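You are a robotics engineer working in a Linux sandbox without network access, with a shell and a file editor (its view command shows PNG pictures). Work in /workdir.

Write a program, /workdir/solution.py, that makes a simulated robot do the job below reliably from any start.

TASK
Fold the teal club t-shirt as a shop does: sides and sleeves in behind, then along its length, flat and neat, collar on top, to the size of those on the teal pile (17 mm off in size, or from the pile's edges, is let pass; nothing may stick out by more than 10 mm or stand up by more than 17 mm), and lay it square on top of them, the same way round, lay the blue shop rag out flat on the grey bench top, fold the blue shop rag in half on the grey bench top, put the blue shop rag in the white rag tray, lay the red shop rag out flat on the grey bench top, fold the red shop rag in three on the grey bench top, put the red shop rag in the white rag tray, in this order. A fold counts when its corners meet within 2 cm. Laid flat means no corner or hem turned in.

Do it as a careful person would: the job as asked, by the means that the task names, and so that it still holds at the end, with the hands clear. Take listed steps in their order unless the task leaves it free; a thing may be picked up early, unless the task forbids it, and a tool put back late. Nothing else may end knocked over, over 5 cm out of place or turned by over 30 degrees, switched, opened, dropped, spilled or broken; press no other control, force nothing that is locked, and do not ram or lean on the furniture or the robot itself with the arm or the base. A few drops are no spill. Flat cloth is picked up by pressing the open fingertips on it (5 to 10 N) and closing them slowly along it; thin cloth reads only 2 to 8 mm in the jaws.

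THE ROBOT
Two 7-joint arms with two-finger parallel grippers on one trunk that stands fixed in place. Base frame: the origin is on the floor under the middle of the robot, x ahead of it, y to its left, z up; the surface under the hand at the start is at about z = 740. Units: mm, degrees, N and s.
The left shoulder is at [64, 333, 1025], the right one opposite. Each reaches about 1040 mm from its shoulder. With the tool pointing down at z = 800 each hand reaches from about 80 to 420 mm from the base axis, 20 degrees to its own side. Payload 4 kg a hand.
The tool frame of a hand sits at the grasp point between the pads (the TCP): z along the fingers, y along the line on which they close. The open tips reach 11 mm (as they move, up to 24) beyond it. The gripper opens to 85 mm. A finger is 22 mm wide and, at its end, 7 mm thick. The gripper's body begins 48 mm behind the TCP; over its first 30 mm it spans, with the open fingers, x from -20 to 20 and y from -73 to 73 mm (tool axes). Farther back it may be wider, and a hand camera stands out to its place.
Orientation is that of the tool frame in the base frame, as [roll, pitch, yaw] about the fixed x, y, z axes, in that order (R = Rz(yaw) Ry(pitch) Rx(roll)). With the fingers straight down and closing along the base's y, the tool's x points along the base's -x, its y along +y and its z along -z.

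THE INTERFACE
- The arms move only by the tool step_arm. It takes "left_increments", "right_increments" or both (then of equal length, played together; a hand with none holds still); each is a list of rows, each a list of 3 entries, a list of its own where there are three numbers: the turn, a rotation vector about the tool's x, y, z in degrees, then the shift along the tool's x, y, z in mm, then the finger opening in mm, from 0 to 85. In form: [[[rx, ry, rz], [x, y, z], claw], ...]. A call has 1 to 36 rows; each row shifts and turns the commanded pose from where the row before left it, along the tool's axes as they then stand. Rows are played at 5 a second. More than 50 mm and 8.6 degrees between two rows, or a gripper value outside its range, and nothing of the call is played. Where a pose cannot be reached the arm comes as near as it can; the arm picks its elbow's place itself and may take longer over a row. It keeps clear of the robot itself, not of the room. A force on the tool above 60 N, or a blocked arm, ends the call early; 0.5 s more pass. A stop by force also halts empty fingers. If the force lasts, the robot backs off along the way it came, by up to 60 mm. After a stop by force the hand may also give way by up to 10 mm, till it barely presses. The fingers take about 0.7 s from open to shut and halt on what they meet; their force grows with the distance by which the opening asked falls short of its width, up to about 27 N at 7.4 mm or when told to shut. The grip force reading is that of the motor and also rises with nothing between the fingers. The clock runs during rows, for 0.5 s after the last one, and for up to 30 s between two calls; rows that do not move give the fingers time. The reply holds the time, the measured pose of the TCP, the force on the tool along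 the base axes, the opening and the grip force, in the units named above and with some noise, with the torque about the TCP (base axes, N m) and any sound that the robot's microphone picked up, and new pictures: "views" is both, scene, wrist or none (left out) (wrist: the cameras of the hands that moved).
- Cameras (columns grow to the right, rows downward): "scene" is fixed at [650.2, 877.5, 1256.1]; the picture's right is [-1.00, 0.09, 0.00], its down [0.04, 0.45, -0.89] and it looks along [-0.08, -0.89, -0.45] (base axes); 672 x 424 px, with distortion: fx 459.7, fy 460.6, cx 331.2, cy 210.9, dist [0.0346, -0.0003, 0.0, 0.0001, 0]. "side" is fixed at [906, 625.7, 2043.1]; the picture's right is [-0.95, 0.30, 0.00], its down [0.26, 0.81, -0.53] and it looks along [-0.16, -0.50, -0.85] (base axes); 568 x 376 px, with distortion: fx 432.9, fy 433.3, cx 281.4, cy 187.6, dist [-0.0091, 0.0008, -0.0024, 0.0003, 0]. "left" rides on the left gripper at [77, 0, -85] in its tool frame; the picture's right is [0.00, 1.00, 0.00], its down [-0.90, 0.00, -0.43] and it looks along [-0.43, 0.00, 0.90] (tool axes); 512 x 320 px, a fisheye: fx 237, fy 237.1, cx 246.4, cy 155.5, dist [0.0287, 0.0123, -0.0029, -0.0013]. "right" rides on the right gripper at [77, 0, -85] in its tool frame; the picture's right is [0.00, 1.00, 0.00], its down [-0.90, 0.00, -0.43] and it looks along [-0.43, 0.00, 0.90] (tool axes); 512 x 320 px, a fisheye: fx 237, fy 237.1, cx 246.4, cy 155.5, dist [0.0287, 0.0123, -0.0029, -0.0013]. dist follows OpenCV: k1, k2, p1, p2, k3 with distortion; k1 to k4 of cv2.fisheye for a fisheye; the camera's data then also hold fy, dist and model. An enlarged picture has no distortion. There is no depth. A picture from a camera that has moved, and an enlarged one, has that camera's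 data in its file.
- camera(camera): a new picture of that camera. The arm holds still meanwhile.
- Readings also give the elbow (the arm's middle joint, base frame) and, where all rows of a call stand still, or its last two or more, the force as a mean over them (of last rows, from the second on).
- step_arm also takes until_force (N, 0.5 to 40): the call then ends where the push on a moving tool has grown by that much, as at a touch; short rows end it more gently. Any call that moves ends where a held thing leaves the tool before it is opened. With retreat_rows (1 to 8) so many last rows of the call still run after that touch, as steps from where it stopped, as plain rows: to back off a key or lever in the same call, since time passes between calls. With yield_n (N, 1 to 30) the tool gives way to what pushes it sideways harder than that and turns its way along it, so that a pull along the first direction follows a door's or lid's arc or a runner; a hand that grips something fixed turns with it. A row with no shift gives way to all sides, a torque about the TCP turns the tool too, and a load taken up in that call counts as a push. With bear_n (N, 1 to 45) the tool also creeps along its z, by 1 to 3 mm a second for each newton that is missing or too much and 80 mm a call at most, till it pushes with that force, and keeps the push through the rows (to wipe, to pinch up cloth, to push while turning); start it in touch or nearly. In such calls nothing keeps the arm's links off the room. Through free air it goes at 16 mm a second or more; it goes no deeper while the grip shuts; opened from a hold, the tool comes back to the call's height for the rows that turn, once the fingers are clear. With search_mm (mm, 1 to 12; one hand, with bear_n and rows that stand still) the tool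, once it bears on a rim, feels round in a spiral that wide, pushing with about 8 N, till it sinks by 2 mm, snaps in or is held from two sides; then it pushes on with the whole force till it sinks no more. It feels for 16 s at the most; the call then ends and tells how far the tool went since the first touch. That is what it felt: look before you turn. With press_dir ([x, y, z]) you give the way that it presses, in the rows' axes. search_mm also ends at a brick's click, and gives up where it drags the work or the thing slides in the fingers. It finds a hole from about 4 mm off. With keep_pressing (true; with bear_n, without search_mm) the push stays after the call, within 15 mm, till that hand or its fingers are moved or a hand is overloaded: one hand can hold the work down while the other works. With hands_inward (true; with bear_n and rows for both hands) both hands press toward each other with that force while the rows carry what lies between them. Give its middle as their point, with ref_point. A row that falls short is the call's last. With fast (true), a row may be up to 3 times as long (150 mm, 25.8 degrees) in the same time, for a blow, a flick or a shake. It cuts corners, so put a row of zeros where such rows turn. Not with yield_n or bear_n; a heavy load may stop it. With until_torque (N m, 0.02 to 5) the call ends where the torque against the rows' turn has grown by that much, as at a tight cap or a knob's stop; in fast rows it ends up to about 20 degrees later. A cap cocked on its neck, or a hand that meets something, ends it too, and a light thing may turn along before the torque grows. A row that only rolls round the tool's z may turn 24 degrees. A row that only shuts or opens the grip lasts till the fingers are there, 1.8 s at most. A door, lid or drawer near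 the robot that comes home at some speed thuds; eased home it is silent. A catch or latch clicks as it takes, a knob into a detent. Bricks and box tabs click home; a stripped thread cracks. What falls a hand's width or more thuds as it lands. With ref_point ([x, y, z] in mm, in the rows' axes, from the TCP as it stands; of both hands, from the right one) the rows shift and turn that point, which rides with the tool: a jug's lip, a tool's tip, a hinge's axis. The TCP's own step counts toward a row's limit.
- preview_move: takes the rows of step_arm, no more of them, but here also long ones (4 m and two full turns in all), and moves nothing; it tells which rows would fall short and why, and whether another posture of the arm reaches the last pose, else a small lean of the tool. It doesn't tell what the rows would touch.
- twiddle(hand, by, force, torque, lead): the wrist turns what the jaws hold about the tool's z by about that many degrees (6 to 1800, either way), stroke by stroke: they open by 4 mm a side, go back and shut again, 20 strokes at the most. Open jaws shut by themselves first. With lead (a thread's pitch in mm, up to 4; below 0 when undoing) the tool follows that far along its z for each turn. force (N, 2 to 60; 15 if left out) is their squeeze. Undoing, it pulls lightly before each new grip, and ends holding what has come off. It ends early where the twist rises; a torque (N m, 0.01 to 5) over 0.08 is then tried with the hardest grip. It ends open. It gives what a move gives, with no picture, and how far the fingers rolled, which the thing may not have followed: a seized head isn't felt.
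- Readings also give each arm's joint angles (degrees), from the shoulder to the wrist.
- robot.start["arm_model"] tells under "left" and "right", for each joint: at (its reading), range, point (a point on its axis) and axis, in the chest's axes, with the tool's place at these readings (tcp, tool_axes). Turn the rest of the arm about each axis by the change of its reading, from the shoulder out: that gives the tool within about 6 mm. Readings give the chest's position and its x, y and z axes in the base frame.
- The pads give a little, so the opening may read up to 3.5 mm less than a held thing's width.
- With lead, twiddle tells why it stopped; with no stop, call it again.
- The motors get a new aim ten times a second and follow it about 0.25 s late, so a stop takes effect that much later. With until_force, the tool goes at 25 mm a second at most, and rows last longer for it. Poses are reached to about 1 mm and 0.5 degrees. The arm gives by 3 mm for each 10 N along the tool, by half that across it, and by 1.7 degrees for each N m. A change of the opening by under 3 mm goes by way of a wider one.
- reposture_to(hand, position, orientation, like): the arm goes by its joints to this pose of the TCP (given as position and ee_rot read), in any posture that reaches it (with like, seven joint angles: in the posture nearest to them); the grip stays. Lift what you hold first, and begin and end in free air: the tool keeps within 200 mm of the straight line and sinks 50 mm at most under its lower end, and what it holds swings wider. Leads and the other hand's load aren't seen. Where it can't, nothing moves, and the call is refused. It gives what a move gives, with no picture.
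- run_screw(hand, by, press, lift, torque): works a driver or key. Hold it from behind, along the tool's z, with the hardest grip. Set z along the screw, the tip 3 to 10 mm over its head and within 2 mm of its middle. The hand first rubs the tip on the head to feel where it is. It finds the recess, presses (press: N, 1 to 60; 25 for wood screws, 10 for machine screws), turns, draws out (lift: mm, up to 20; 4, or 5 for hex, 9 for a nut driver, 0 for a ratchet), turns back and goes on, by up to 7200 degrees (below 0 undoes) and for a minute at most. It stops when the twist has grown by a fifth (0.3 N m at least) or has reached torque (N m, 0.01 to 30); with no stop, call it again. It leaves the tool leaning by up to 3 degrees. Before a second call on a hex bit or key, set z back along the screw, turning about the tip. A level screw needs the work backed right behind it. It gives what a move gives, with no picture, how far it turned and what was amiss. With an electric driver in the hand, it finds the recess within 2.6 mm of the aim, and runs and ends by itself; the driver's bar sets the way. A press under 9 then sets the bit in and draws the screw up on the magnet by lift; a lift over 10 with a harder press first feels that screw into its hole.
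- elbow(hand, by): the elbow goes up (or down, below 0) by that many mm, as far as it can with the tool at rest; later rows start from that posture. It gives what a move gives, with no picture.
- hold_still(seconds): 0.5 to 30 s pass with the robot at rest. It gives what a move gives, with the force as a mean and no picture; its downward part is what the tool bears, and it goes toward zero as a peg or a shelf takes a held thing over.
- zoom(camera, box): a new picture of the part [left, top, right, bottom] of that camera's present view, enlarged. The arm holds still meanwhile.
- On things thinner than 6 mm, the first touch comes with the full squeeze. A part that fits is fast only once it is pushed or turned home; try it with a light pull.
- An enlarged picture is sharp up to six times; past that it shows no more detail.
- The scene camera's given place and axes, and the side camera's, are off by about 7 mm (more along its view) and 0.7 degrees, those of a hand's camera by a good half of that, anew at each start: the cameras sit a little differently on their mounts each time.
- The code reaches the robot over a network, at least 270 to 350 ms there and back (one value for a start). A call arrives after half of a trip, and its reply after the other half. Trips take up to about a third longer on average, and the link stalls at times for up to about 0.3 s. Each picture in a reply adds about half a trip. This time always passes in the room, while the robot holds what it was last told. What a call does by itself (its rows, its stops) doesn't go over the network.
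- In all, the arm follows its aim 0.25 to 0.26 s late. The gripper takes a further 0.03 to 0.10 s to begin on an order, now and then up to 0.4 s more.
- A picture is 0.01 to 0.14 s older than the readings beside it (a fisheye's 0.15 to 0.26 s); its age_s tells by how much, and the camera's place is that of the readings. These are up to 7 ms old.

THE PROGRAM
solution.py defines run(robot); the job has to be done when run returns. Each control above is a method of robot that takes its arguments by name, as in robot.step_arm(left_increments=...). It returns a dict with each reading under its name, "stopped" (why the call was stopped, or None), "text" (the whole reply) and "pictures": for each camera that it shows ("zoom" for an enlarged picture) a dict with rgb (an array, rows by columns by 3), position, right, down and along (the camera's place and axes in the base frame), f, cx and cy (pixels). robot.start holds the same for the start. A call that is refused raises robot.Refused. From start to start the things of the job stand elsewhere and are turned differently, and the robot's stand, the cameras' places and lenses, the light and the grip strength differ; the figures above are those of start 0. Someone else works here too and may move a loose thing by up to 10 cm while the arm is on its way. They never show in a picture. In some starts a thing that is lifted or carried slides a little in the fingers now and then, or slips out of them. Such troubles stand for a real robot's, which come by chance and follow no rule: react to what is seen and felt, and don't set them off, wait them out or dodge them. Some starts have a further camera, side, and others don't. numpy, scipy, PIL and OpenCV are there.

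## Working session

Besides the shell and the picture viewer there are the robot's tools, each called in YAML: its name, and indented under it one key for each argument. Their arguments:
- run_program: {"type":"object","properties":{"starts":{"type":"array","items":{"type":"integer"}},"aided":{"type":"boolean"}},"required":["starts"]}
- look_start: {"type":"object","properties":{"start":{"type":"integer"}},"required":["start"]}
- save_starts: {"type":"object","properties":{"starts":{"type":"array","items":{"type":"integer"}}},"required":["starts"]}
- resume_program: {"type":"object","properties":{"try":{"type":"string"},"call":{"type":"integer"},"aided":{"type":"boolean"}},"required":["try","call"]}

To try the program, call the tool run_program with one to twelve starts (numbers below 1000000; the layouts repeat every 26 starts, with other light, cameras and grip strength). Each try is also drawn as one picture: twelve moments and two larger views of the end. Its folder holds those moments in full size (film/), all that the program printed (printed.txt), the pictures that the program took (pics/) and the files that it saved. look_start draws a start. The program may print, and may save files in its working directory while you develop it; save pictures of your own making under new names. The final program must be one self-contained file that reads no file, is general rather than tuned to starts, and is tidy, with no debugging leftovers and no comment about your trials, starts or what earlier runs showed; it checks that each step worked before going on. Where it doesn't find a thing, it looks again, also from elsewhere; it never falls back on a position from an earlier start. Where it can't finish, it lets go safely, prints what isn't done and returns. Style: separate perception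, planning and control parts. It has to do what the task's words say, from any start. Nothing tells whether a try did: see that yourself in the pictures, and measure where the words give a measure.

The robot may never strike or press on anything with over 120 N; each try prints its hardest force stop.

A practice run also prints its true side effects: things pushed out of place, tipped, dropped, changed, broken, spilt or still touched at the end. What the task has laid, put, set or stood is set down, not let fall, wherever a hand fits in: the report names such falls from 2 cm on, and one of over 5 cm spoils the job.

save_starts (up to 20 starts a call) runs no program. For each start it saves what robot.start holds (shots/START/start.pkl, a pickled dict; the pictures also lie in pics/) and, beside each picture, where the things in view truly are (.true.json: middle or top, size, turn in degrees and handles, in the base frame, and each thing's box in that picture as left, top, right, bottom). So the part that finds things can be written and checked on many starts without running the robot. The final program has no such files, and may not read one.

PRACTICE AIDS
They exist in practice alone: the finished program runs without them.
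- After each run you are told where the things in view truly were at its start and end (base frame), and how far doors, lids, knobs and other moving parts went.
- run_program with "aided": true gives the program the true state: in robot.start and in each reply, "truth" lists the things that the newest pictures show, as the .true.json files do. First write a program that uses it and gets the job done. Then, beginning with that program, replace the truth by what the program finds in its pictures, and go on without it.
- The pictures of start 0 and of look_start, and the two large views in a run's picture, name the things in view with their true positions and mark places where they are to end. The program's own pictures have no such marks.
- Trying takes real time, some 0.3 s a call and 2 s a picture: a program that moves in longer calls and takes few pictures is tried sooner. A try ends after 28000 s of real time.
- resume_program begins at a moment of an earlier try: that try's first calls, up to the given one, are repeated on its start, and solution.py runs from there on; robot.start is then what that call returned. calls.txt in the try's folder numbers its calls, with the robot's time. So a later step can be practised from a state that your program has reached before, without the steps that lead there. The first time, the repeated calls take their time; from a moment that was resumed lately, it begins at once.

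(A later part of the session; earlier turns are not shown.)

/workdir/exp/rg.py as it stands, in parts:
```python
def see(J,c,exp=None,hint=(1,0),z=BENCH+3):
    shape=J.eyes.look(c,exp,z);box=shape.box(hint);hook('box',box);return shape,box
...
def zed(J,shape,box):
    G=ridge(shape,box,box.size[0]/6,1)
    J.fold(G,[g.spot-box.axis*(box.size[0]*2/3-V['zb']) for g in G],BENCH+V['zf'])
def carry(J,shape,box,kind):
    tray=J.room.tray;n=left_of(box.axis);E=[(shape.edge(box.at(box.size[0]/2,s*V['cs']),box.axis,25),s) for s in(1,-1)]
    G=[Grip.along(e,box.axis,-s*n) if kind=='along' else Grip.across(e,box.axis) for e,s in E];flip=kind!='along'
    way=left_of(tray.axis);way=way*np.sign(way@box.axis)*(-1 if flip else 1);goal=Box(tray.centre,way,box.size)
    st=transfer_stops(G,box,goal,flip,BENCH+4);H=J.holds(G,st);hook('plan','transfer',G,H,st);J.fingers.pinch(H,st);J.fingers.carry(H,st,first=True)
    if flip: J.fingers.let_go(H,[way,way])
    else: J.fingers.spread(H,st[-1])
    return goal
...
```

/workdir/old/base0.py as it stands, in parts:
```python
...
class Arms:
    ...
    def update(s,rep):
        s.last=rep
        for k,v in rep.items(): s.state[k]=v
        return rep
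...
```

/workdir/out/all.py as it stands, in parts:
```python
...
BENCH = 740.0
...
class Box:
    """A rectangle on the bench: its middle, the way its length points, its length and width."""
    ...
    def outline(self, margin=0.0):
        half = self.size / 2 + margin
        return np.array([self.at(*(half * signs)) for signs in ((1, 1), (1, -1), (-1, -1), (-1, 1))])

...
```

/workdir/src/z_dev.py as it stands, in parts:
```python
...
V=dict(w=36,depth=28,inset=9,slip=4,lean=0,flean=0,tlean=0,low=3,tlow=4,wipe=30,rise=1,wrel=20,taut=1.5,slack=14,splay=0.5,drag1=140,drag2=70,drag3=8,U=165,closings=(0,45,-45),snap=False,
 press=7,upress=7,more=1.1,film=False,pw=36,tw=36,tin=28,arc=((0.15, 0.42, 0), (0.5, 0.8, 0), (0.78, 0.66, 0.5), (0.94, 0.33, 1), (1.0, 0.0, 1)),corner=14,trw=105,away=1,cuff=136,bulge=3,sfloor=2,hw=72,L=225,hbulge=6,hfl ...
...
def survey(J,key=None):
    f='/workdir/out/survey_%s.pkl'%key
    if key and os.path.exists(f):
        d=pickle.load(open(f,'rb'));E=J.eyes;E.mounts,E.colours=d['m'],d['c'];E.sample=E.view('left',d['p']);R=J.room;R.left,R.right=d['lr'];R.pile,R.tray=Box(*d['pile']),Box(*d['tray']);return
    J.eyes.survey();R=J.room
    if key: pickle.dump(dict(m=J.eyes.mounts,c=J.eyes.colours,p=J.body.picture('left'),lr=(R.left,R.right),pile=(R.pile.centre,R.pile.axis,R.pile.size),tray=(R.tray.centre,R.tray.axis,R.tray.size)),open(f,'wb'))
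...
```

```bash
cd /workdir; cat src/e_see.py src/f_fit.py; cat exp/e9.py exp/e12.py | tail -60; cat tools/mock.py
```

```text
# ======================================================================================
# Perception: things on the bench
# ======================================================================================

class Box:
    """A rectangle on the bench: its middle, the way its length points, its length and width."""

    def __init__(self, centre, axis, size):
        self.centre, self.axis, self.size = np.array(centre, float), unit(axis), np.array(size, float)

    @classmethod
    def around(cls, points, hint):
        """The least rectangle round the points, with the axis that lies nearest to hint."""
        centre, size, angle = cv2.minAreaRect(np.asarray(points, np.float32))
        quarters = round(wrap(heading(hint) - angle) / 90)
        return cls(centre, direction(angle + 90 * quarters), size[::-1] if quarters % 2 else size)

    def at(self, along, across):
        return self.centre + along * self.axis + across * left_of(self.axis)

    def local(self, places):
        return (np.asarray(places) - self.centre) @ np.array([self.axis, left_of(self.axis)]).T

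    def outline(self, margin=0.0):
        half = self.size / 2 + margin
        return np.array([self.at(*(half * signs)) for signs in ((1, 1), (1, -1), (-1, -1), (-1, 1))])

    def distance(self, places):
        return np.linalg.norm(np.maximum(np.abs(self.local(places)) - self.size / 2, 0), axis=-1)


class Sight:
    """Pictures merged into one top view of colours, measured against the bench's colour."""

    def __init__(self, grid, z, views):
        self.grid, self.z = grid, z
        self.colours = np.zeros(grid.shape + (3,), np.float32)
        self.merit = np.zeros(grid.shape)
        self.slant = np.zeros(grid.shape + (2,))
        for view in views:
            self.add(view)

    def add(self, view):
        image, seen = view.top(self.grid, self.z)
        colours = log_colours(image, 1.0 / self.grid.cell + 0.2) - (0, *view.bench_colour)
        bare = seen & (np.abs(colours[..., 1:]) < 0.05).all(-1)
        colours[..., 0] -= np.median(colours[..., 0][bare]) if bare.any() else 4.7
        height = view.place[2] - self.z
        slant = (view.place[:2] - self.grid.places()) / height
        merit = seen * view.focal[0] / height / (1 + (slant ** 2).sum(-1))
        better = merit > self.merit
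        self.colours[better], self.merit[better], self.slant[better] = colours[better], merit[better], slant[better]

    def taken_by(self, box, top):
        """Where the pictures show a box of this height."""
        places = self.grid.places()
        return (box.distance(places) < 14) | (box.distance(places + self.slant * (top - self.z)) < 6)

    def tint(self, name):
        bright, red, blue = np.moveaxis(self.colours, -1, 0)
        return (self.merit > 0) & {
            "teal": (red < -0.22) & (blue < -0.6 * red) & (blue > -0.2),
            "blue": (blue > 0.2) & (red < 0) & (blue > -0.9 * red),
            "red": (red > 0.42) & (blue > -0.2) & (blue < 0.04),
            "pink": (red > 0.13) & (red < 0.65) & (blue > 0.035) & (blue < 0.2),
            "bench": (np.abs(red) < 0.045) & (np.abs(blue) < 0.1)}[name]

    def cloths(self, colour, least, without=False):
        """The patches of this colour, with their prints, of at least so many square mm; largest first."""
        mask = self.tint(colour)
        if colour == "teal":
            near = ndimage.distance_transform_edt(~mask) * self.grid.cell < 22
            printed = self.tint("pink") | ((self.colours[..., 0] > 0.4) & ndimage.binary_erosion(
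                near, iterations=round(22 / self.grid.cell)))
            mask |= near & printed
        mask = ndimage.binary_opening(ndimage.binary_closing(mask) & ~np.asarray(without))
        labels, count = ndimage.label(mask)
        found = [ndimage.binary_fill_holes(labels == 1 + i) for i, size in enumerate(np.bincount(labels.ravel())[1:])
                 if size * self.grid.cell ** 2 > least / 2]
        return sorted((m for m in found if self.area(m) > least), key=self.area, reverse=True)

    def area(self, mask):
        return mask.sum() * self.grid.cell ** 2

    def cut_off(self, mask):
        """The places at which a patch runs out of what was seen."""
        unseen = ndimage.binary_dilation(self.merit == 0, iterations=3, border_value=1)
        return self.grid.points(mask & unseen)


def bench_colour(view):
    image, seen = view.top(Grid((250, -400), (750, 400), 4.0), BENCH)
    tints = log_colours(image)[seen][:, 1:]
    usual = np.median(tints, axis=0)
    return np.median(tints[(np.abs(tints - usual) < 0.08).all(-1)], axis=0)


def bench_end(sight, side):
    """The first edge, going out to one side, that runs straight along the whole bench."""
    grid = sight.grid
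    places = grid.places()
    things = sight.tint("teal") | sight.tint("blue") | sight.tint("red") | (sight.merit == 0)
    band = (places[..., 0] > 220) & ~ndimage.binary_dilation(things, iterations=6)
    steps = ndimage.gaussian_filter(sight.colours, (2, 1, 0), (0, 1, 0)) * (1, 4, 4)
    columns = np.flatnonzero((band.sum(0) * grid.cell > 150) & (side * places[0, :, 1] > 400))[::-side]
    strength = np.array([length(np.median(steps[band[:, c], c], axis=0)) for c in columns])
    first = np.flatnonzero(strength > 0.35 * strength.max())[0]
    return places[0, columns[first + strength[first:first + 3].argmax()], 1]


def find_pile(sight, near=None):
    """The top shirt of the pile, its axis pointing to the collar; None if it isn't in view."""
    pink = sight.tint("pink")
    best, found = 0.0, None
    for mask in sight.cloths("teal", 20000):
        points, flower = sight.grid.points(mask), sight.grid.points(mask & pink)
        if sight.area(mask & pink) < 1200:
            continue
        box = Box.around(points, points.mean(0) - flower.mean(0))
        filled = sight.area(mask) / box.size.prod()
        if filled > best and (near is None or length(box.centre - near) < 160):
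            best, found = filled, box
    return found


def find_tray(sight, wall):
    """The tray's rim, in a top view at the rim's height; wall is where that view leaves the bench."""
    grid = sight.grid
    bright, red, _ = np.moveaxis(sight.colours, -1, 0)
    places = grid.places()
    known = (sight.merit > 0) & (places[..., 0] > 200) & (places[..., 1] > wall)
    known &= ~ndimage.binary_dilation(sight.tint("red") | sight.tint("blue") | sight.tint("teal"), iterations=3)
    white = known * (np.clip(red / 0.08, 0, 1) + np.clip(bright / 0.3, 0, 1) - 0.9).astype(np.float32)
    slopes = [known * ndimage.gaussian_filter(bright, 1.5 / grid.cell, order) / grid.cell for order in ((1, 0), (0, 1))]
    stamp = Grid((-210, -210), (210, 210), grid.cell)
    tries = []
    for angle in range(0, 180, 4):
        shape = stamp.fill(Box((0, 0), direction(angle), TRAY_SIZE).outline()).astype(np.float32)
        score = cv2.filter2D(white, -1, shape / shape.sum(), borderType=cv2.BORDER_CONSTANT)
        tries.append((score.max(), *grid.place(np.unravel_index(score.argmax(), score.shape)), angle))
    score, *rough = max(tries)
    if score < 0.1:
        return None

    def edge(guess):
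        box = Box(guess[:2], direction(guess[2]), TRAY_SIZE)
        corners, total = box.outline(), 0.0
        for a, b in zip(corners, np.roll(corners, 1, 0)):
            along, out = np.linspace(a, b, 40), unit((a + b) / 2 - box.centre)
            total += np.clip(out[0] * grid.read(slopes[0], along) + out[1] * grid.read(slopes[1], along),
                             -0.02, 0.05).mean()
        return total

    for steps in ((4, 4, 1.5), (1, 1, 0.4)):
        rough = max((rough + np.multiply(k, steps) for k in itertools.product(range(-3, 4), repeat=3)), key=edge)
    return Box(rough[:2], direction(rough[2]), TRAY_SIZE)


# ======================================================================================
# Perception: how a cloth lies
# ======================================================================================
# A pattern is a cloth's outline when it lies flat. The shirt's points are (down from
# the collar, across from the middle); a rag's are measured from its middle.

SHIRT_HALF = [(14, 0), (11, 28), (0, 51), (9, 60), (45, 138), (110, 249), (189, 194), (163, 153), (178, 158), (431, 157)]
SHIRT = np.array(SHIRT_HALF + [(down, -across) for down, across in SHIRT_HALF[:0:-1]], float)
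RAG_SIDE = 272.0
RAG = RAG_SIDE / 2 * np.array([(1, 1), (1, -1), (-1, -1), (-1, 1)], float)


def rotated(points, degrees):
    axis = direction(degrees)
    return np.asarray(points, float) @ np.array([axis, left_of(axis)])


class Lie:
    """A pattern on the bench; with a crease (bearing, offset), what lies beyond that line is folded over."""

    def __init__(self, pattern, x, y, angle, *crease):
        self.pattern, self.origin, self.angle = pattern, np.array([x, y], float), angle
        self.normal, self.offset = (direction(crease[0]), crease[1]) if crease else (np.zeros(2), 1e4)
        self.creased = bool(crease)
        self.score = 0.0

    def spread(self, points):
        return self.origin + rotated(points, self.angle)

    def beyond(self, places):
        return (places - self.origin) @ self.normal - self.offset

    def mirror(self, places):
        return places - 2 * self.beyond(places)[..., None] * self.normal

    def over(self, point):
        return self.beyond(self.spread(point)) > 0

    def at(self, point):
        place = self.spread(point)
        return self.mirror(place) if self.over(point) else place

    def way(self, point, vector):
        """The direction on the bench that a direction of the pattern takes at a point."""
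        return unit(self.at(np.add(point, unit(vector))) - self.at(point))

    def clearance(self, point):
        """How far a point keeps from the other layer."""
        if not self.creased:
            return 1e3
        twin = self.mirror(self.spread(point))
        return -cv2.pointPolygonTest(self.spread(self.pattern).astype(np.float32), tuple(twin), True)

    def shadow(self, grid):
        outline = self.spread(self.pattern)
        if not self.creased:
            return grid.fill(outline)
        kept = Box(self.origin + self.normal * (self.offset - 400), self.normal, (800, 1600))
        return (grid.fill(outline) | grid.fill(self.mirror(outline))) & grid.fill(kept.outline())


class Shape:
    """A cloth's outline as seen from above."""

    def __init__(self, sight, mask):
        self.sight, self.grid, self.mask = sight, sight.grid, mask
        self.points = self.grid.points(mask)
        self.centre = self.points.mean(0)
        self.area = sight.area(mask)
        self.printed = sight.area(mask & sight.tint("pink")) > 150
        depth = ndimage.distance_transform_edt(mask) - ndimage.distance_transform_edt(~mask)
        self.depth = (depth - 0.5 * np.sign(depth)) * self.grid.cell
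        cells = max(cv2.findContours(mask.astype(np.uint8), cv2.RETR_EXTERNAL, cv2.CHAIN_APPROX_NONE)[0], key=len)
        rim = self.grid.place(cells[:, 0, ::-1])
        way = np.concatenate([[0], np.cumsum(np.linalg.norm(np.diff(rim, axis=0), axis=1))])
        self.rim = np.stack([np.interp(np.arange(0, way[-1], 2.0), way, rim[:, i]) for i in range(2)], -1)

    def inside(self, places):
        """How far places lie within the outline."""
        return self.grid.read(self.depth, np.reshape(places, (-1, 2))).reshape(np.shape(places)[:-1])

    def outward(self, place, radius=30.0):
        near = self.points[np.linalg.norm(self.points - place, axis=1) < radius]
        return unit(place - near.mean(0)) if len(near) else unit(place - self.centre)

    def tip(self, place, outward, radius):
        """The point near a place that stands out farthest in a direction."""
        gaps = np.linalg.norm(self.rim - place, axis=1)
        near = self.rim[gaps <= max(radius, gaps.min())]
        return near[(near @ outward).argmax()]

    def edge(self, place, outward, reach):
        """Where the outline crosses a line through a place."""
        line = place + np.arange(reach, -reach, -1.0)[:, None] * outward
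        within = np.flatnonzero(self.inside(line) > 0)
        return line[within[0]] if len(within) else self.tip(place, outward, 0)

    def corners(self, widest=130.0):
        """The outline's corners, each with its angle."""
        before, after = np.roll(self.rim, 14, 0) - self.rim, np.roll(self.rim, -14, 0) - self.rim
        cosines = (before * after).sum(1) / np.maximum(np.linalg.norm(before, axis=1) * np.linalg.norm(after, axis=1), 1)
        angles = np.where(self.inside(self.rim + (before + after) / 4) > 0, np.degrees(np.arccos(cosines.clip(-1, 1))), 180)
        sharpest = (angles == ndimage.minimum_filter1d(angles, 21, mode="wrap")) & (angles < widest)
        return list(zip(self.rim[sharpest], angles[sharpest]))

    def side_end(self, corner, sense):
        """Where the outline, followed from a corner one way round, stops being straight."""
        start = np.linalg.norm(self.rim - corner, axis=1).argmin()
        ahead = self.rim[(start + sense * np.arange(3, 160)) % len(self.rim)]
        count = 8
        while count < len(ahead) - 1 and np.abs((ahead[:count] - ahead[0]) @ left_of(unit(ahead[count] - ahead[0]))).max() < 6:
            count += 1
        return ahead[count - 4]

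    def box(self, hint):
        """The rectangle along which most of the outline runs, with the axis that lies nearest to hint."""
        box = Box.around(self.rim, hint)
        for _ in range(2):
            shares, sides, slopes = np.linspace(-0.35, 0.35, 15), [], []
            for quarter in range(4):
                out = direction(heading(box.axis) + 90 * quarter)
                half, along = box.size[quarter % 2] / 2, shares * box.size[1 - quarter % 2]
                reach = [(self.edge(box.centre + half * out + s * left_of(out), out, 45) - box.centre) @ out for s in along]
                sides.append(np.median(reach))
                slopes.append(np.polyfit(along, reach, 1)[0])
            turn = -math.degrees(np.average(slopes, weights=box.size[[1, 0, 1, 0]] ** 2))
            box = Box(box.at((sides[0] - sides[2]) / 2, (sides[1] - sides[3]) / 2), rotated(box.axis, turn),
                      (sides[0] + sides[2], sides[1] + sides[3]))
        return box

    def straight_sides(self):
        """Bearings and places of the longest straight sides of the convex hull."""
        hull = cv2.approxPolyDP(cv2.convexHull(self.rim.astype(np.float32)), 9, True)[:, 0].astype(float)
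        sides = sorted(zip(hull, np.roll(hull, 1, 0)), key=lambda side: -length(side[0] - side[1]))[:4]
        normals = [left_of(unit(a - b)) for a, b in sides]
        return [(heading(n * np.sign(n @ (a - self.centre))), (a + b) / 2) for n, (a, b) in zip(normals, sides)]

    def refit(self, pattern, *guesses, count=1):
        """The lie that covers this outline best, found from the best few of these guesses."""
        grid = Grid.around(self.rim, 60, 3.0)
        mask = self.inside(grid.places()) > 0

        def misfit(values):
            shadow = Lie(pattern, *values).shadow(grid)
            return -np.count_nonzero(shadow & mask) / np.count_nonzero(shadow | mask)

        tries = []
        for guess in sorted(guesses, key=misfit)[:count]:
            steps = np.diag([10.0, 10.0, 4.0, 4.0, 10.0][:len(guess)])
            tries.append(minimize(misfit, guess, method="Nelder-Mead", options={
                "initial_simplex": np.vstack([guess, guess + steps]), "xatol": 0.4, "fatol": 1e-3}))
        best = min(tries, key=lambda result: result.fun)
        lie = Lie(pattern, *best.x)
        lie.score = -best.fun
        return lie

    def fit(self, pattern):
        """The pattern laid flat and the pattern with one crease that cover this outline best."""
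        angles = range(0, 90 if pattern is RAG else 360, 8)
        stamp = Grid.around([(0, 0)], np.linalg.norm(pattern, axis=1).max() + 8, 8.0)
        stamps = [stamp.fill(rotated(pattern, angle)).astype(np.float32) for angle in angles]
        middle = np.argwhere(stamps[0]).mean(0)
        flat = [np.array([*(self.centre - rotated(stamp.place(middle), angle)), angle]) for angle in angles]
        creased = []
        wide = Grid.around(self.centre, 600, 8.0)
        for bearing, place in self.straight_sides():
            normal = direction(bearing)
            places = wide.places()
            places -= 2 * np.maximum((places - place) @ normal, 0)[..., None] * normal
            unfolded = (self.inside(places) > 0).astype(np.float32)
            for angle, shape in zip(angles, stamps):
                cover = cv2.filter2D(unfolded, -1, shape, borderType=cv2.BORDER_CONSTANT)
                origin = wide.place(np.unravel_index(cover.argmax(), cover.shape))
                creased.append(np.array([*origin, angle, bearing, (place - origin) @ normal]))
        return self.refit(pattern, *flat, count=3), self.refit(pattern, *creased, count=8)
    J.fold_side(shape,lie,-1,E.mean(0)+o2*V['W'],o2)
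    shape=J.eyes.look('teal');strip=shape.box(-ax);hook('box',strip)
    J.fold_hem(shape,strip)
    shape=J.eyes.look('teal',z=BENCH+10);packet=shape.box(-strip.axis);hook('box',packet);l=packet.local(shape.rim)[:,0]
    packet=Box(packet.at((packet.size[0]/2+l.min())/2,0),packet.axis,(packet.size[0]/2-l.min(),packet.size[1]))
    goal=J.onto_pile(shape,packet)
    shape=J.eyes.look('teal',goal.outline(),z=PILE_TOP+10,with_pile=True);hook('box',shape.box(J.room.pile.axis),J.room.pile.centre,heading(J.room.pile.axis))
def rag(J,c):
    exp=held=None
    for i in range(8):
        shape=J.eyes.look(c,exp);lie=shape.fit(RAG)[0]
        gaps=[float(shape.inside(lie.at(p))) for p in RAG];log('GAPS',np.array(gaps))
        if lie.score>0.955 and min(gaps)>-14: hook('fit',shape,lie,lie,lie);break
        V['snap']=shape.area>55000
        try: exp,held=J.open_rag(c,shape,held)
        except Trouble as e: log('TROUBLE',e);J.fingers.put_down();exp=held=None
    else: return
    V['snap']=True
    if c=='red':
        box=shape.box((1,0));hook('box',box);J.fold_rag(shape,box,0.655,BENCH+1);shape=J.eyes.look(c)
    box=shape.box((-1,0));hook('box',box);J.fold_rag(shape,box,1,BENCH+2)
    shape=J.eyes.look(c);box=shape.box(box.axis);hook('box',box)
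    goal=J.into_tray(shape,box,BENCH+4)
    shape=J.eyes.look(c,goal.outline(),z=BENCH+8);hook('box',shape.box(goal.axis))
def main(J,start):
    J.eyes.survey()
    SH={0:dict(far=True),1:dict(pw=(62,-62),P=dict(opening=50,depth=40),T=dict(wipe=35,wrel=30)),16:dict(tlean=40,P=dict(opening=50,depth=40),T=dict(wipe=35,wrel=30)),8:dict(far=True,H=dict(opening=44,depth=36),T=dict(wipe=0,wrel=40)),2:dict(far=True,flean=30,tlean=40,tlow=8),5:dict(w=30,depth=26,cuff=150,tlow=10)}
    RG={3:dict(),19:dict(w=40,depth=32,wipe=35),7:dict(wipe=0,wrel=40),9:dict(w=30,depth=26),11:dict(w=30,depth=34),15:dict(lean=30,flean=30,tlean=30)}
    if start in SH: V.update(SH[start]);shirt(J)
    else:
        V.update(RG.get(start,{}));c='red' if start in(3,7,11) else 'blue'
        sh=J.eyes.look('teal')
        J.draw_out('teal',sh,farthest_tips(sh,sh.centre),420,np.array([880.,0.]),(90,270));J.eyes.look('teal',np.array([[700,-200],[900,200],[700,200.]]))
        V['T']=dict(wipe=min(V['wipe'],12));rag(J,c)

def see(J,c,exp=None,hint=(1,0),z=BENCH+3):
    shape=J.eyes.look(c,exp,z);box=shape.box(hint);hook('box',box);return shape,box
def ridge(shape,box,at,slide):
    n=left_of(box.axis)
    return [Grip(shape.edge(box.at(at,s*box.size[1]/2),s*n,25)-s*n*V['rin'],box.axis,box.axis,V['rw'],V['rw']/2,10,-slide*box.axis*V['rw']/2) for s in(1,-1)]
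def half(J,shape,box):
    G=ridge(shape,box,0,0);held=np.array([g.held for g in G]);hang=136-V['rw']/2;a=box.axis;ln=np.tile(-V['rlean']*a,(2,1))
    st=[Stop(held,BENCH+hang*0.6,pace=25),Stop(held,BENCH+hang+20,pace=25),Stop(held+a*(0.3*hang),BENCH+hang*0.92,pace=15),Stop(held+a*(0.8*hang+V['rdrag']*0.7),BENCH+hang*0.35,pace=15,lean=ln),Stop(held+a*(hang+V['rdrag']),BENCH+V['rlow'],pace=15,lean=ln)]
    H=J.holds(G,st);hook('plan','half',G,H,st);J.move(H,st,[a,a])
def zed(J,shape,box):
    G=ridge(shape,box,box.size[0]/6,1)
    J.fold(G,[g.spot-box.axis*(box.size[0]*2/3-V['zb']) for g in G],BENCH+V['zf'])
def carry(J,shape,box,kind):
    tray=J.room.tray;n=left_of(box.axis);E=[(shape.edge(box.at(box.size[0]/2,s*V['cs']),box.axis,25),s) for s in(1,-1)]
    G=[Grip.along(e,box.axis,-s*n) if kind=='along' else Grip.across(e,box.axis) for e,s in E];flip=kind!='along'
    way=left_of(tray.axis);way=way*np.sign(way@box.axis)*(-1 if flip else 1);goal=Box(tray.centre,way,box.size)
    st=transfer_stops(G,box,goal,flip,BENCH+4);H=J.holds(G,st);hook('plan','transfer',G,H,st);J.fingers.pinch(H,st);J.fingers.carry(H,st,first=True)
    if flip: J.fingers.let_go(H,[way,way])
    else: J.fingers.spread(H,st[-1])
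    return goal
V.update(rin=11,rw=40,rlean=30,rdrag=25,rlow=4,zb=8,zf=4,cs=108,wipe=20,flean=30)
def main(J,start):
    survey(J,'15');c='blue';shape,box=see(J,c,Box((450,60),(1,0),(280,280)).outline(),(-1,0))
    half(J,shape,box);shape,box=see(J,c,None,(-1,0))
    goal=carry(J,shape,box,'along');see(J,c,goal.outline(),goal.axis,BENCH+8)
"""Kinematic mock with origami cloth: python3 tools/mock.py start (runs solution.py in out/mock_START)"""
import sys,os,pickle,inspect,time,numpy as np,cv2
from scipy.spatial.transform import Rotation as Ro
S=int(sys.argv[1]);src=open('/workdir/solution.py').read()
os.makedirs(f'/workdir/out/mock_{S}',exist_ok=True);os.chdir(f'/workdir/out/mock_{S}');os.system('rm -f *')
G={};exec(compile(src,'/workdir/solution.py','exec'),G);globals().update({k:v for k,v in G.items() if k not in('S','src','run','os','D')})
T=pickle.load(open('/workdir/out/layouts.pkl','rb'))[S];off=T['grey bench top_top']['top'][1]+10
PILES={0:(369,433,-77),1:(505,532,-82),3:(452,399,-98),5:(407,396,-95),7:(379,468,-62),8:(465,477,-90),9:(390,484,-85),11:(406,486,-119),14:(421,488,-90),15:(498,536,-94),16:(464,480,-77),19:(406,483,-107)}
rng=np.random.default_rng(S);p=PILES.get(S,(rng.uniform(370,500),390+off+rng.uniform(0,45),rng.uniform(-119,-62)))
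pile=Box(p[:2],direction(p[2]+90),(217,179));t=T['white rag tray'];tray=Box(t['centre'][:2],direction(t['yaw']),(330,200))
COL=dict(teal=(70,110,113),blue=(72,90,135),red=(180,78,75))
class Cloth:
    def __init__(s,c):
        P=SHIRT if c=='teal' else RAG;g=Grid.around(P,3,1.5);s.m=g.points(g.fill(P));s.c=c;s.z=742
        s.p=np.array(T[NAMES[c]]['centre'][:2])+rotated(s.m-s.m.mean(0),40+S*0)*0.42;s.up=np.ones(len(s.m),bool);s.lay=np.zeros(len(s.m))
        s.pink=(np.linalg.norm(s.m-(150,0),axis=1)<36)&(c=='teal')
C={c:Cloth(c) for c in COL};TG=Grid((0,-900),(1200,1000),2.)
noise=cv2.GaussianBlur(rng.normal(0,1,TG.shape).astype(np.float32),(0,0),2.5)*25
def layers():
    P=TG.places();im=np.dstack([120+noise]*3);im[(P[...,1]<-630+off)|(P[...,1]>610+off)|(P[...,0]>1020)]=(170,150,140);im[P[...,0]<200]=40
    out=[(740,im,None)];im2=np.zeros_like(im);m2=TG.fill(tray.outline());im2[m2]=(180,168,163);out.append((768,im2,m2))
    im3=np.zeros_like(im);m3=TG.fill(pile.outline());im3[m3]=COL['teal'];im3[np.linalg.norm(P-pile.at(-43,0),axis=-1)<33]=(220,150,168);out.append((780,im3,m3))
    for c in C.values():
        im=np.zeros(TG.shape+(3,),np.float32);m=np.zeros(TG.shape,bool);o=np.argsort(c.lay,kind='stable');i=np.clip(np.round(TG.index(c.p[o])).astype(int),0,np.array(TG.shape)-1)
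        im[i[:,0],i[:,1]]=np.where((c.pink&c.up)[o,None],(220,150,168),COL[c.c]);m[i[:,0],i[:,1]]=1
        h=ndimage.binary_closing(m,iterations=2)&~m;im[h]=COL[c.c];out.append((c.z,im,m|h))
    return out
class Robot:
    class Refused(Exception): pass
    def __init__(s):
        s.start=pickle.load(open(f'/workdir/shots/{S}/start.pkl','rb'));s.arm={h:Arm(s.start['arm_model'][h],np.array(s.start['chest position'])) for h in HANDS}
        s.q={h:np.array(s.start[h+'_joint angles'],float) for h in HANDS};s.w=dict.fromkeys(HANDS,85.);s.t=0;s.held={};s.tex=None
        s.pic=s.start['pictures']['left']
    def fk(s,h): return s.arm[h].forward(s.q[h])[:2]
    def tip(s,h): p,A=s.fk(h);return p+A[:,2]*24
    def reply(s,**k):
        r=dict(t=round(s.t,1),stopped=None,text='',pictures={})
        for h in HANDS:
            p,A=s.fk(h);r.update({h+'_position':p.round(1).tolist(),h+'_ee_rot':Ro.from_matrix(A).as_euler('xyz',True).tolist(),h+'_joint angles':s.q[h].tolist(),h+'_force':[0,0,0],h+'_width':3. if h in s.held else s.w[h],h+'_gripper_force':0})
        r.update(k);return r
    def step_arm(s,left_increments=None,right_increments=None,bear_n=None,until_force=None,**k):
        R={h:r for h,r in zip(HANDS,(left_increments,right_increments)) if r};n=len(next(iter(R.values())));assert n<=36
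        cmd={h:list(s.fk(h)) for h in R};s.t+=1.0+(2 if bear_n else 0)
        for i in range(n):
            s.t+=0.2
            for h in R:
                rv,sh,w=R[h][i];assert length(rv)<=8.6*(3 if k.get('fast') else 1) and length(sh)<=50*(3 if k.get('fast') else 1) and 0<=w<=85,(rv,sh,w)
                cmd[h][0]=cmd[h][0]+cmd[h][1]@sh;cmd[h][1]=cmd[h][1]@Ro.from_rotvec(rv,degrees=True).as_matrix()
                pose=s.arm[h].pose_of(cmd[h][0],Ro.from_matrix(cmd[h][1]).as_euler('xyz',True),s.q[h]);q=s.arm[h].solve(s.q[h],pose,20)
                if q is None: print('SHORT',h,pose);return s.reply()
                s.q[h]=q
                if w<1 and s.w[h]>=1 and bear_n:
                    tp=s.tip(h)[:2];c=min(C.values(),key=lambda c:np.linalg.norm(c.p-tp,axis=1).min());d=np.linalg.norm(c.p-tp,axis=1)
                    if d.min()<12: j=(d-0.01*c.lay).argmin();s.held[h]=dict(c=c,j=j,p0=tp,path=[])
                if h in s.held: s.held[h]['path'].append(s.tip(h))
                s.w[h]=w
            if s.held and all(s.w[h]>5 for h in s.held): s.drop()
            if until_force and len(s.held)==2:
                a,b=s.held.values()
                if length(s.tip('left')-s.tip('right'))>length(a['c'].m[a['j']]-b['c'].m[b['j']])+8: return s.reply(stopped='force')
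        return s.reply()
    def drop(s):
        F={f.function:f.frame.f_locals for f in inspect.stack()};H=list(s.held.values());c=H[0]['c'];q=np.array([h['path'][-1][:2] for h in H]);s.held={};s.tex=None
        if 'fold' in F:
            L=F['fold'];e=np.mean([g.edge for g in L['grips']],0);g=np.mean(L['goals'],0);n=unit(g-e);d=(c.p-(e+g)/2)@n;k=d<0;c.p[k]-=2*d[k,None]*n;c.up[k]^=True;c.lay[k]=2*c.lay.max()+1-c.lay[k]
        elif 'transfer' in F:
            L=F['transfer'];l=L['packet'].local(c.p)*(1,-1 if L['flip'] else 1);c.p=L['goal'].centre+rotated(l,heading(L['goal'].axis));c.z=L['floor']+4
            if L['flip']: c.up^=True;c.lay=c.lay.max()-c.lay
        elif 'draw_out' in F:
            a=F['draw_out']['bearing'];v=c.m-c.m[H[0]['j']];r=np.linalg.norm(v,axis=1);ph=np.radians(wrap(np.degrees(np.arctan2(v[:,1],v[:,0]))-heading(v.mean(0))))*0.4
            c.p=q[0]+rotated(np.c_[-r*np.cos(ph),-r*np.sin(ph)],a)
        elif 'lay_out' in F and len(H)==2:
            a=direction(F['lay_out']['bearing']);m0,m1=c.m[H[0]['j']],c.m[H[1]['j']];e=unit(m1-m0);E=unit(q[1]-q[0]);u=(c.m-(m0+m1)/2)@e;v=(c.m-m0)@left_of(e)
            small=min((v>0).mean(),(v<0).mean())<0.1;sg=np.sign(v.mean())*np.ones(len(v)) if small else np.where(v>0,1,-1)
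            c.p=q.mean(0)+u[:,None]*E-(v*sg)[:,None]*a;c.up=(left_of(E)@(-a)*sg>0)^(len(sys.argv)>2);c.lay=(sg>0)*1.
        else: c.p=c.p+(q-np.array([h['p0'] for h in H])).mean(0)*0.3
    def reposture_to(s,hand,position,orientation,like): s.q[hand]=np.array(like);s.t+=3;return s.reply()
    def shoot(s,h,pic):
        p,A=s.fk(h);ax=CAMERA_AXES@A.T;pic=dict(pic,position=p+A@CAMERA_ON_TOOL,right=ax[0],down=ax[1],along=ax[2]);H,W=pic['rgb'].shape[:2]
        x,y=np.meshgrid((np.arange(W)-pic['cx'])/pic['f'],(np.arange(H)-pic['cy'])/pic['f']);r=np.hypot(x,y)+1e-9
        if pic.get('model')=='fisheye': th=np.linspace(0,1.4,200);th=np.interp(r,th*np.polyval([*pic['dist'][::-1],1],th**2),th)
        else: th=np.arctan(r)
        ray=np.dstack([x/r*np.sin(th),y/r*np.sin(th),np.cos(th)])@ax;s.tex=s.tex or layers()
        for z,im,m in s.tex:
            i=TG.index(pic['position'][:2]+ray[...,:2]*((z-pic['position'][2])/np.minimum(ray[...,2:],-1e-3)))[...,::-1].astype(np.float32)
            if m is None: out=cv2.remap(im,i,None,1,borderMode=1)
            else: a=cv2.remap(m.astype(np.float32),i,None,1)[...,None];out=out*(1-a)+cv2.remap(im,i,None,1)
        pic['rgb']=out.clip(0,255).astype(np.uint8);return pic
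    def camera(s,camera): s.t+=.5;return dict(text='',stopped=None,pictures={camera:s.shoot(camera,s.pic)})
    def zoom(s,camera,box):
        k=512/max(box[2]-box[0],box[3]-box[1])*0.8;s.t+=.5
        return dict(text='',stopped=None,pictures={'zoom':s.shoot(camera,dict(rgb=np.zeros((512,512,3)),f=237*k,cx=256-k*((box[0]+box[2])/2-246),cy=256-k*((box[1]+box[3])/2-155)))})
t0=time.time();r=Robot();G['run'](r);print('start',S,'sim %.0f s, real %.0f s'%(r.t,time.time()-t0))
```

```bash
cd /workdir; cat > exp/e14.py <<'EOF'
EOF
cat exp/rg.py > exp/e14.py; cat >> exp/e14.py <<'EOF'
def main(J,start):
    survey(J,'15');c='blue';shape,box=see(J,c,Box((450,60),(1,0),(280,280)).outline(),(-1,0))
    V.update(zb=-6,wipe=10)
    zed(J,shape,box);shape,box=see(J,c,None,(-1,0))
    V.update(w=42,depth=33,cs=85,wipe=25,wrel=26,film=True,tlean=25)
    goal=carry(J,shape,box,'across');see(J,c,goal.outline(),goal.axis,BENCH+8)
EOF
tools/b.sh e14; cat tools/b.sh tools/crop.py tools/grid.py tools/sheet.py
```

```text
#!/bin/bash
cd /workdir; cat src/[a-y]_*.py src/dev_starts.py src/z_dev.py exp/$1.py > solution.py
import sys,pickle,cv2,numpy as np
# crop.py scale run:start:n ...
sc=float(sys.argv[1]);ims=[]
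for a in sys.argv[2:]:
    r,s,n=a.split(':');d=pickle.load(open(f'runs/{r}_start{s}/s{int(n):02d}.pkl','rb'));im=cv2.imdecode(d['colours'],1)
    im=cv2.resize(im[45:-45,45:-45],None,fx=sc,fy=sc,interpolation=cv2.INTER_AREA if sc<1 else cv2.INTER_CUBIC);im=np.clip(im*1.25,0,255).astype(np.uint8)
    t=d['truth'];cv2.putText(im,a+(' top %d'%(t['top_z']-740) if t else ''),(4,14),0,0.5,(0,255,255),1);ims.append(im)
rows=[[]]
for i in ims:
    if sum(k.shape[1] for k in rows[-1])+i.shape[1]>2000: rows.append([])
    rows[-1].append(i)
R=[]
for r in rows:
    H=max(i.shape[0] for i in r);R.append(np.hstack([np.pad(i,((0,H-i.shape[0]),(0,2),(0,0))) for i in r]))
W=max(r.shape[1] for r in R)
cv2.imwrite('out/c.png',np.vstack([np.pad(r,((0,2),(0,W-r.shape[1]),(0,0))) for r in R]))
import sys,glob,cv2,numpy as np
# grid.py run scale pattern starts...
run,sc,pat=sys.argv[1],float(sys.argv[2]),sys.argv[3]
rows=[]
for s in sys.argv[4:]:
    ims=[]
    for f in sorted(glob.glob(f'runs/{run}_start{s}/{pat}')):
        im=cv2.resize(cv2.imread(f),None,fx=sc,fy=sc,interpolation=cv2.INTER_AREA);cv2.putText(im,s+':'+f.split('/')[-1][:-4],(4,14),0,0.5,(0,255,255),1);ims.append(im)
    if ims:
        H=max(i.shape[0] for i in ims)
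        rows.append(np.hstack([np.pad(i,((0,H-i.shape[0]),(0,2),(0,0))) for i in ims]))
W=max(r.shape[1] for r in rows)
cv2.imwrite('out/m.png',np.vstack([np.pad(r,((0,2),(0,W-r.shape[1]),(0,0))) for r in rows]))
import sys,glob,cv2,numpy as np
# sheet.py width patterns...
w=int(sys.argv[1]);ims=[]
for pat in sys.argv[2:]:
    for f in sorted(glob.glob('runs/'+pat)):
        im=cv2.imread(f);im=cv2.resize(im,(w,int(w*im.shape[0]/im.shape[1])),interpolation=cv2.INTER_AREA);cv2.putText(im,f.split('start')[1][:-4],(2,12),0,0.42,(0,255,255),1);ims.append(im)
n=2000//w;rows=[]
for i in range(0,len(ims),n):
    r=ims[i:i+n];H=max(k.shape[0] for k in r);r=np.hstack([np.pad(k,((0,H-k.shape[0]),(0,0),(0,0))) for k in r]);rows.append(np.pad(r,((0,2),(0,n*w-r.shape[1]),(0,0))))
cv2.imwrite('out/m.png',np.vstack(rows))
```

resume_program:
  try: "011_start15"
  call: 69
  aided: true

```text
start 15: the program ran to its end; ended at 233 s after 5 calls; force stops 0; side effects: rag blue is still touched; picture: runs/017_start15/film.png
truly, at the start (base frame, mm): teal club t-shirt middle [393.0, 112.0, 772.0], its own corners (two of the hem, then the upper outer ends) [[373.0, 189.0, 741.0], [395.0, 119.0, 741.0], [306.0, 44.0, 741.0], [457.0, 181.0, 741.0]], the middle of its top edge [387.0, 25.0, 745.0], 20% lying open; blue shop rag middle [639.0, 495.0, 767.0], its own corners [[680.0, 426.0, 743.0], [665.0, 538.0, 741.0], [528.0, 517.0, 782.0], [576.0, 401.0, 743.0]], 26% lying open; grey bench top top [610.0, 90.0, 740.0], turned -90.0 degrees; white rag tray top [343.0, -280.0, 744.0], turned -90.0 degrees; red shop rag middle [587.0, -344.0, 761.0], its own corners [[575.0, -344.0, 741.0], [520.0, -306.0, 761.0], [517.0, -348.0, 768.0], [706.0, -402.0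, 752.0]], 22% lying open; white rag tray middle [343.0, -280.0, 754.0], turned -90.0 degrees
truly, at the end (base frame, mm): teal club t-shirt middle [813.0, -27.0, 752.0], its own corners (two of the hem, then the upper outer ends) [[889.0, -48.0, 742.0], [670.0, -94.0, 748.0], [830.0, -216.0, 750.0], [860.0, 214.0, 754.0]], the middle of its top edge [797.0, -28.0, 751.0], 42% lying open; blue shop rag middle [461.0, 61.0, 742.0], its own corners [[346.0, -75.0, 741.0], [579.0, -70.0, 741.0], [587.0, 202.0, 742.0], [359.0, 189.0, 743.0]], 88% lying open; grey bench top top [610.0, 90.0, 740.0], turned -90.0 degrees; white rag tray top [343.0, -280.0, 744.0], turned -90.0 degrees; red shop rag middle [587.0, -344.0, 761.0], its own corners [[575.0, -344.0, 741.0], [520.0, -306.0, 761.0], [517.0, -348.0, 768.0], [706.0, -402.0, 752.0]], 22% lying open; white rag tray middle [343.0, -280.0, 754.0], turned -90.0 degrees; folded club t-shirt middle [498.0, 536.0, 771.0], turned -94.0 degrees; folded club t-shirt middle [508.0, 535.0, 750.0], turned -97.0 degrees
"solution.py", line 1245, in pinch
    self.check(holds)
    ~~~~~~~~~~^^^^^^^
  File "solution.py", line 1249, in check
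    raise Slip("the fingers are empty")
<run_path>.Slip: the fingers are empty
```

```bash
cd /workdir; cat runs/017_start15/log.txt | head -30; cat runs/016_start15/log.txt | head -24; ls runs/017_start15 runs/017_start15/*/ | head -50
```

```text
KEYS ['stopped', 'text', 't', 'left_position', 'left_ee_rot', 'left_force', 'left_ft_torque', 'left_width', 'left_gripper_force', 'left_joint angles', 'left_elbow', 'right_position', 'right_ee_rot', 'right_force', 'right_ft_torque', 'right_width', 'right_gripper_force', 'right_joint angles', 'right_elbow', "left joints allow a turn about the tool's z of", "right joints allow a turn about the tool's z of", 'chest position', 'chest axes', 'truth', 'pictures', 'arm_model'] /workdir/runs/017_start15 1797953115.0411944
  #1 step_arm 3  t 223.2 l [ 368   58 1132] F[-0.2  0.  -0.1] w85.1 g0.1 r [ 390 -379 1079] F[ 0.4  0.1 -0.7] w85.0 g0.1
  #2 camera left  t 
  #3 zoom left  t 
LOOK 1 blue t 223.2 area 73991 views 2 [[335.0, -69.0, 741.0], [581.0, -70.0, 741.0], [589.0, 202.0, 742.0], [319.0, 188.0, 743.0]] None open 1.0 top 757.0
BOX [448.5  60.5] -179.5 [273. 273.]
PLAN fold #3 r [404. -65.] [270.   0.  -0.] -> [572. -64.] [270. -25.   3.] l [402. 185.] [90. -0.  0.] -> [570. 186.] [ 90. -30.  -0.]
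  #4 step_arm 16  t 229.7 l [399 186 770] F[-0.5 -0.3  0.6] w40.3 g0.0 r [404 -65 770] F[-0.1  0.1  0.1] w40.2 g0.0
  #5 step_arm 10 {'bear_n': 7} t 232.6 l [420 185 766] F[-1.9 -0.8  6.6] w2.7 g11.6 r [424 -64 765] F[-2.3  0.4  6.2] w0.0 g31.0
Traceback (most recent call last):
  File "solution.py", line 1821, in run
    try: main(D['J'],D['start'])
         ~~~~^^^^^^^^^^^^^^^^^^^
  File "solution.py", line 1848, in main
    zed(J,shape,box);shape,box=see(J,c,None,(-1,0))
    ~~~^^^^^^^^^^^^^
  File "solution.py", line 1835, in zed
    J.fold(G,[g.spot-box.axis*(box.size[0]*2/3-V['zb']) for g in G],BENCH+V['zf'])
    ~~~~~~^^^^^^^^^^^^^^^^^^^^^^^^^^^^^^^^^^^^^^^^^^^^^^^^^^^^^^^^^^^^^^^^^^^^^^^^
  File "solution.py", line 1558, in fold
    self.move(holds, stops, [unit(goal - grip.edge) for grip, goal in zip(grips, goals)])
    ~~~~~~~~~^^^^^^^^^^^^^^^^^^^^^^^^^^^^^^^^^^^^^^^^^^^^^^^^^^^^^^^^^^^^^^^^^^^^^^^^^^^^
  File "solution.py", line 1480, in move
    self.fingers.pinch(holds, stops)
    ~~~~~~~~~~~~~~~~~~^^^^^^^^^^^^^^
  File "solution.py", line 1245, in pinch
    self.check(holds)
    ~~~~~~~~~~^^^^^^^
  File "solution.py", line 1249, in check
    raise Slip("the fingers are empty")
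KEYS ['stopped', 'text', 't', 'left_position', 'left_ee_rot', 'left_force', 'left_ft_torque', 'left_width', 'left_gripper_force', 'left_joint angles', 'left_elbow', 'right_position', 'right_ee_rot', 'right_force', 'right_ft_torque', 'right_width', 'right_gripper_force', 'right_joint angles', 'right_elbow', "left joints allow a turn about the tool's z of", "right joints allow a turn about the tool's z of", 'chest position', 'chest axes', 'truth', 'pictures', 'arm_model'] /workdir/runs/016_start15 1797952687.8365302
  #1 step_arm 3  t 223.2 l [ 368   58 1132] F[-0.2  0.  -0.1] w85.1 g0.1 r [ 390 -379 1079] F[ 0.4  0.1 -0.7] w85.0 g0.1
  #2 camera left  t 
  #3 zoom left  t 
LOOK 1 blue t 223.2 area 73988 views 2 [[335.0, -69.0, 741.0], [581.0, -70.0, 741.0], [589.0, 202.0, 742.0], [319.0, 188.0, 743.0]] None open 1.0 top 757.0
BOX [448.5  60.5] 0.5 [273. 273.]
PLAN fold #3 l [493. 187.] [90. -0.  0.] -> [339. 186.] [90. 17.  7.] r [495. -64.] [270.   0.  -0.] -> [341. -65.] [270.  30.   0.]
  #4 step_arm 16  t 230.3 l [490 188 771] F[-0.5 -0.3  0.5] w40.3 g0.0 r [495 -64 770] F[0.  0.  0.2] w40.2 g0.0
  #5 step_arm 10 {'bear_n': 7} t 233.1 l [474 187 766] F[ 1.6 -0.8  7.7] w2.7 g38.8 r [478 -63 766] F[ 1.2 -0.4  6. ] w2.8 g9.7
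  #6 step_arm 11  t 237.5 l [329 184 772] F[-0.2 -3.4  1.8] w2.0 g39.2 r [327 -67 768] F[-0.4  2.3  0.9] w2.8 g10.4
  #7 step_arm 7  t 243.7 l [311 184 828] F[-0.6 -0.3  0.1] w20.2 g0.0 r [307 -65 824] F[-0.2 -0.1  0.7] w19.7 g0.0
  #8 step_arm 2  t 244.9 l [310 186 890] F[ 0.2 -0.3 -0.8] w20.2 g0.1 r [306 -65 890] F[ 0.4 -0.1 -0.2] w19.7 g0.2
  #9 reposture_to 0  t 250.0 l [ 391  400 1081] F[ 0.1 -0.3  0.1] w20.2 g0.0
  #10 reposture_to 0  t 257.4 r [ 390 -379 1080] F[ 0.3 -0.3 -0.8] w19.7 g0.1
  #11 reposture_to 0  t 260.8 l [ 368   61 1133] F[-0.4  0.2 -1.2] w20.2 g0.0
  #12 step_arm 2  t 262.6 l [ 367   62 1133] F[ 0.4  0.  -0.1] w85.5 g0.0 r [ 390 -378 1080] F[ 0.  -1.4  0.6] w84.5 g0.0
  #13 camera left  t 
  #14 zoom left  t 
LOOK 2 blue t 262.6 area 29597 views 2 [[286.0, -69.0, 741.0], [384.0, -71.0, 745.0], [413.0, 199.0, 742.0], [303.0, 194.0, 746.0]] None open 0.4 top 757.0
BOX [347.1  62.8] 175.0 [106.9 277.8]
PLAN transfer #14 r [287. -22.] [175.  -0.   0.] -> [ 303. -369.] [180.  -3.   0.] l [298. 158.] [175.  -0.   0.] -> [ 297. -189.] [180.   0.   0.]
  #15 step_arm 15  t 269.1 l [311 175 769] F[-0.2 -0.3  1.2] w36.3 g0.0 r [298 -41 772] F[-1.3  0.   0.1] w36.0 g0.1
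  #16 step_arm 10 {'bear_n': 7} t 272.0 l [310 158 766] F[0.2 2.4 8.5] w2.1 g32.1 r [300 -25 766] F[ 0.  -2.   5.9] w1.7 g30.1
  #17 step_arm 36  t 280.1 l [ 376 -190  848] F[ 0.6  0.8 -0.3] w2.1 g32.0 r [ 382 -368  848] F[ 0.6 -0.9 -0.3] w1.7 g30.9
runs/017_start15:
calls.txt
film
film.png
log.txt
o01.jpg
pics
printed.txt
s01.pkl
solution.py

runs/017_start15/film/:
00_220s.png
01_220s.png
02_220s.png
03_233s.png
04_233s.png
05_233s.png
06_233s.png
07_233s.png
08_233s.png
09_233s.png
10_233s.png
11_233s.png

runs/017_start15/pics/:
098_left.json
098_left.png
099_zoom.json
099_zoom.png
```

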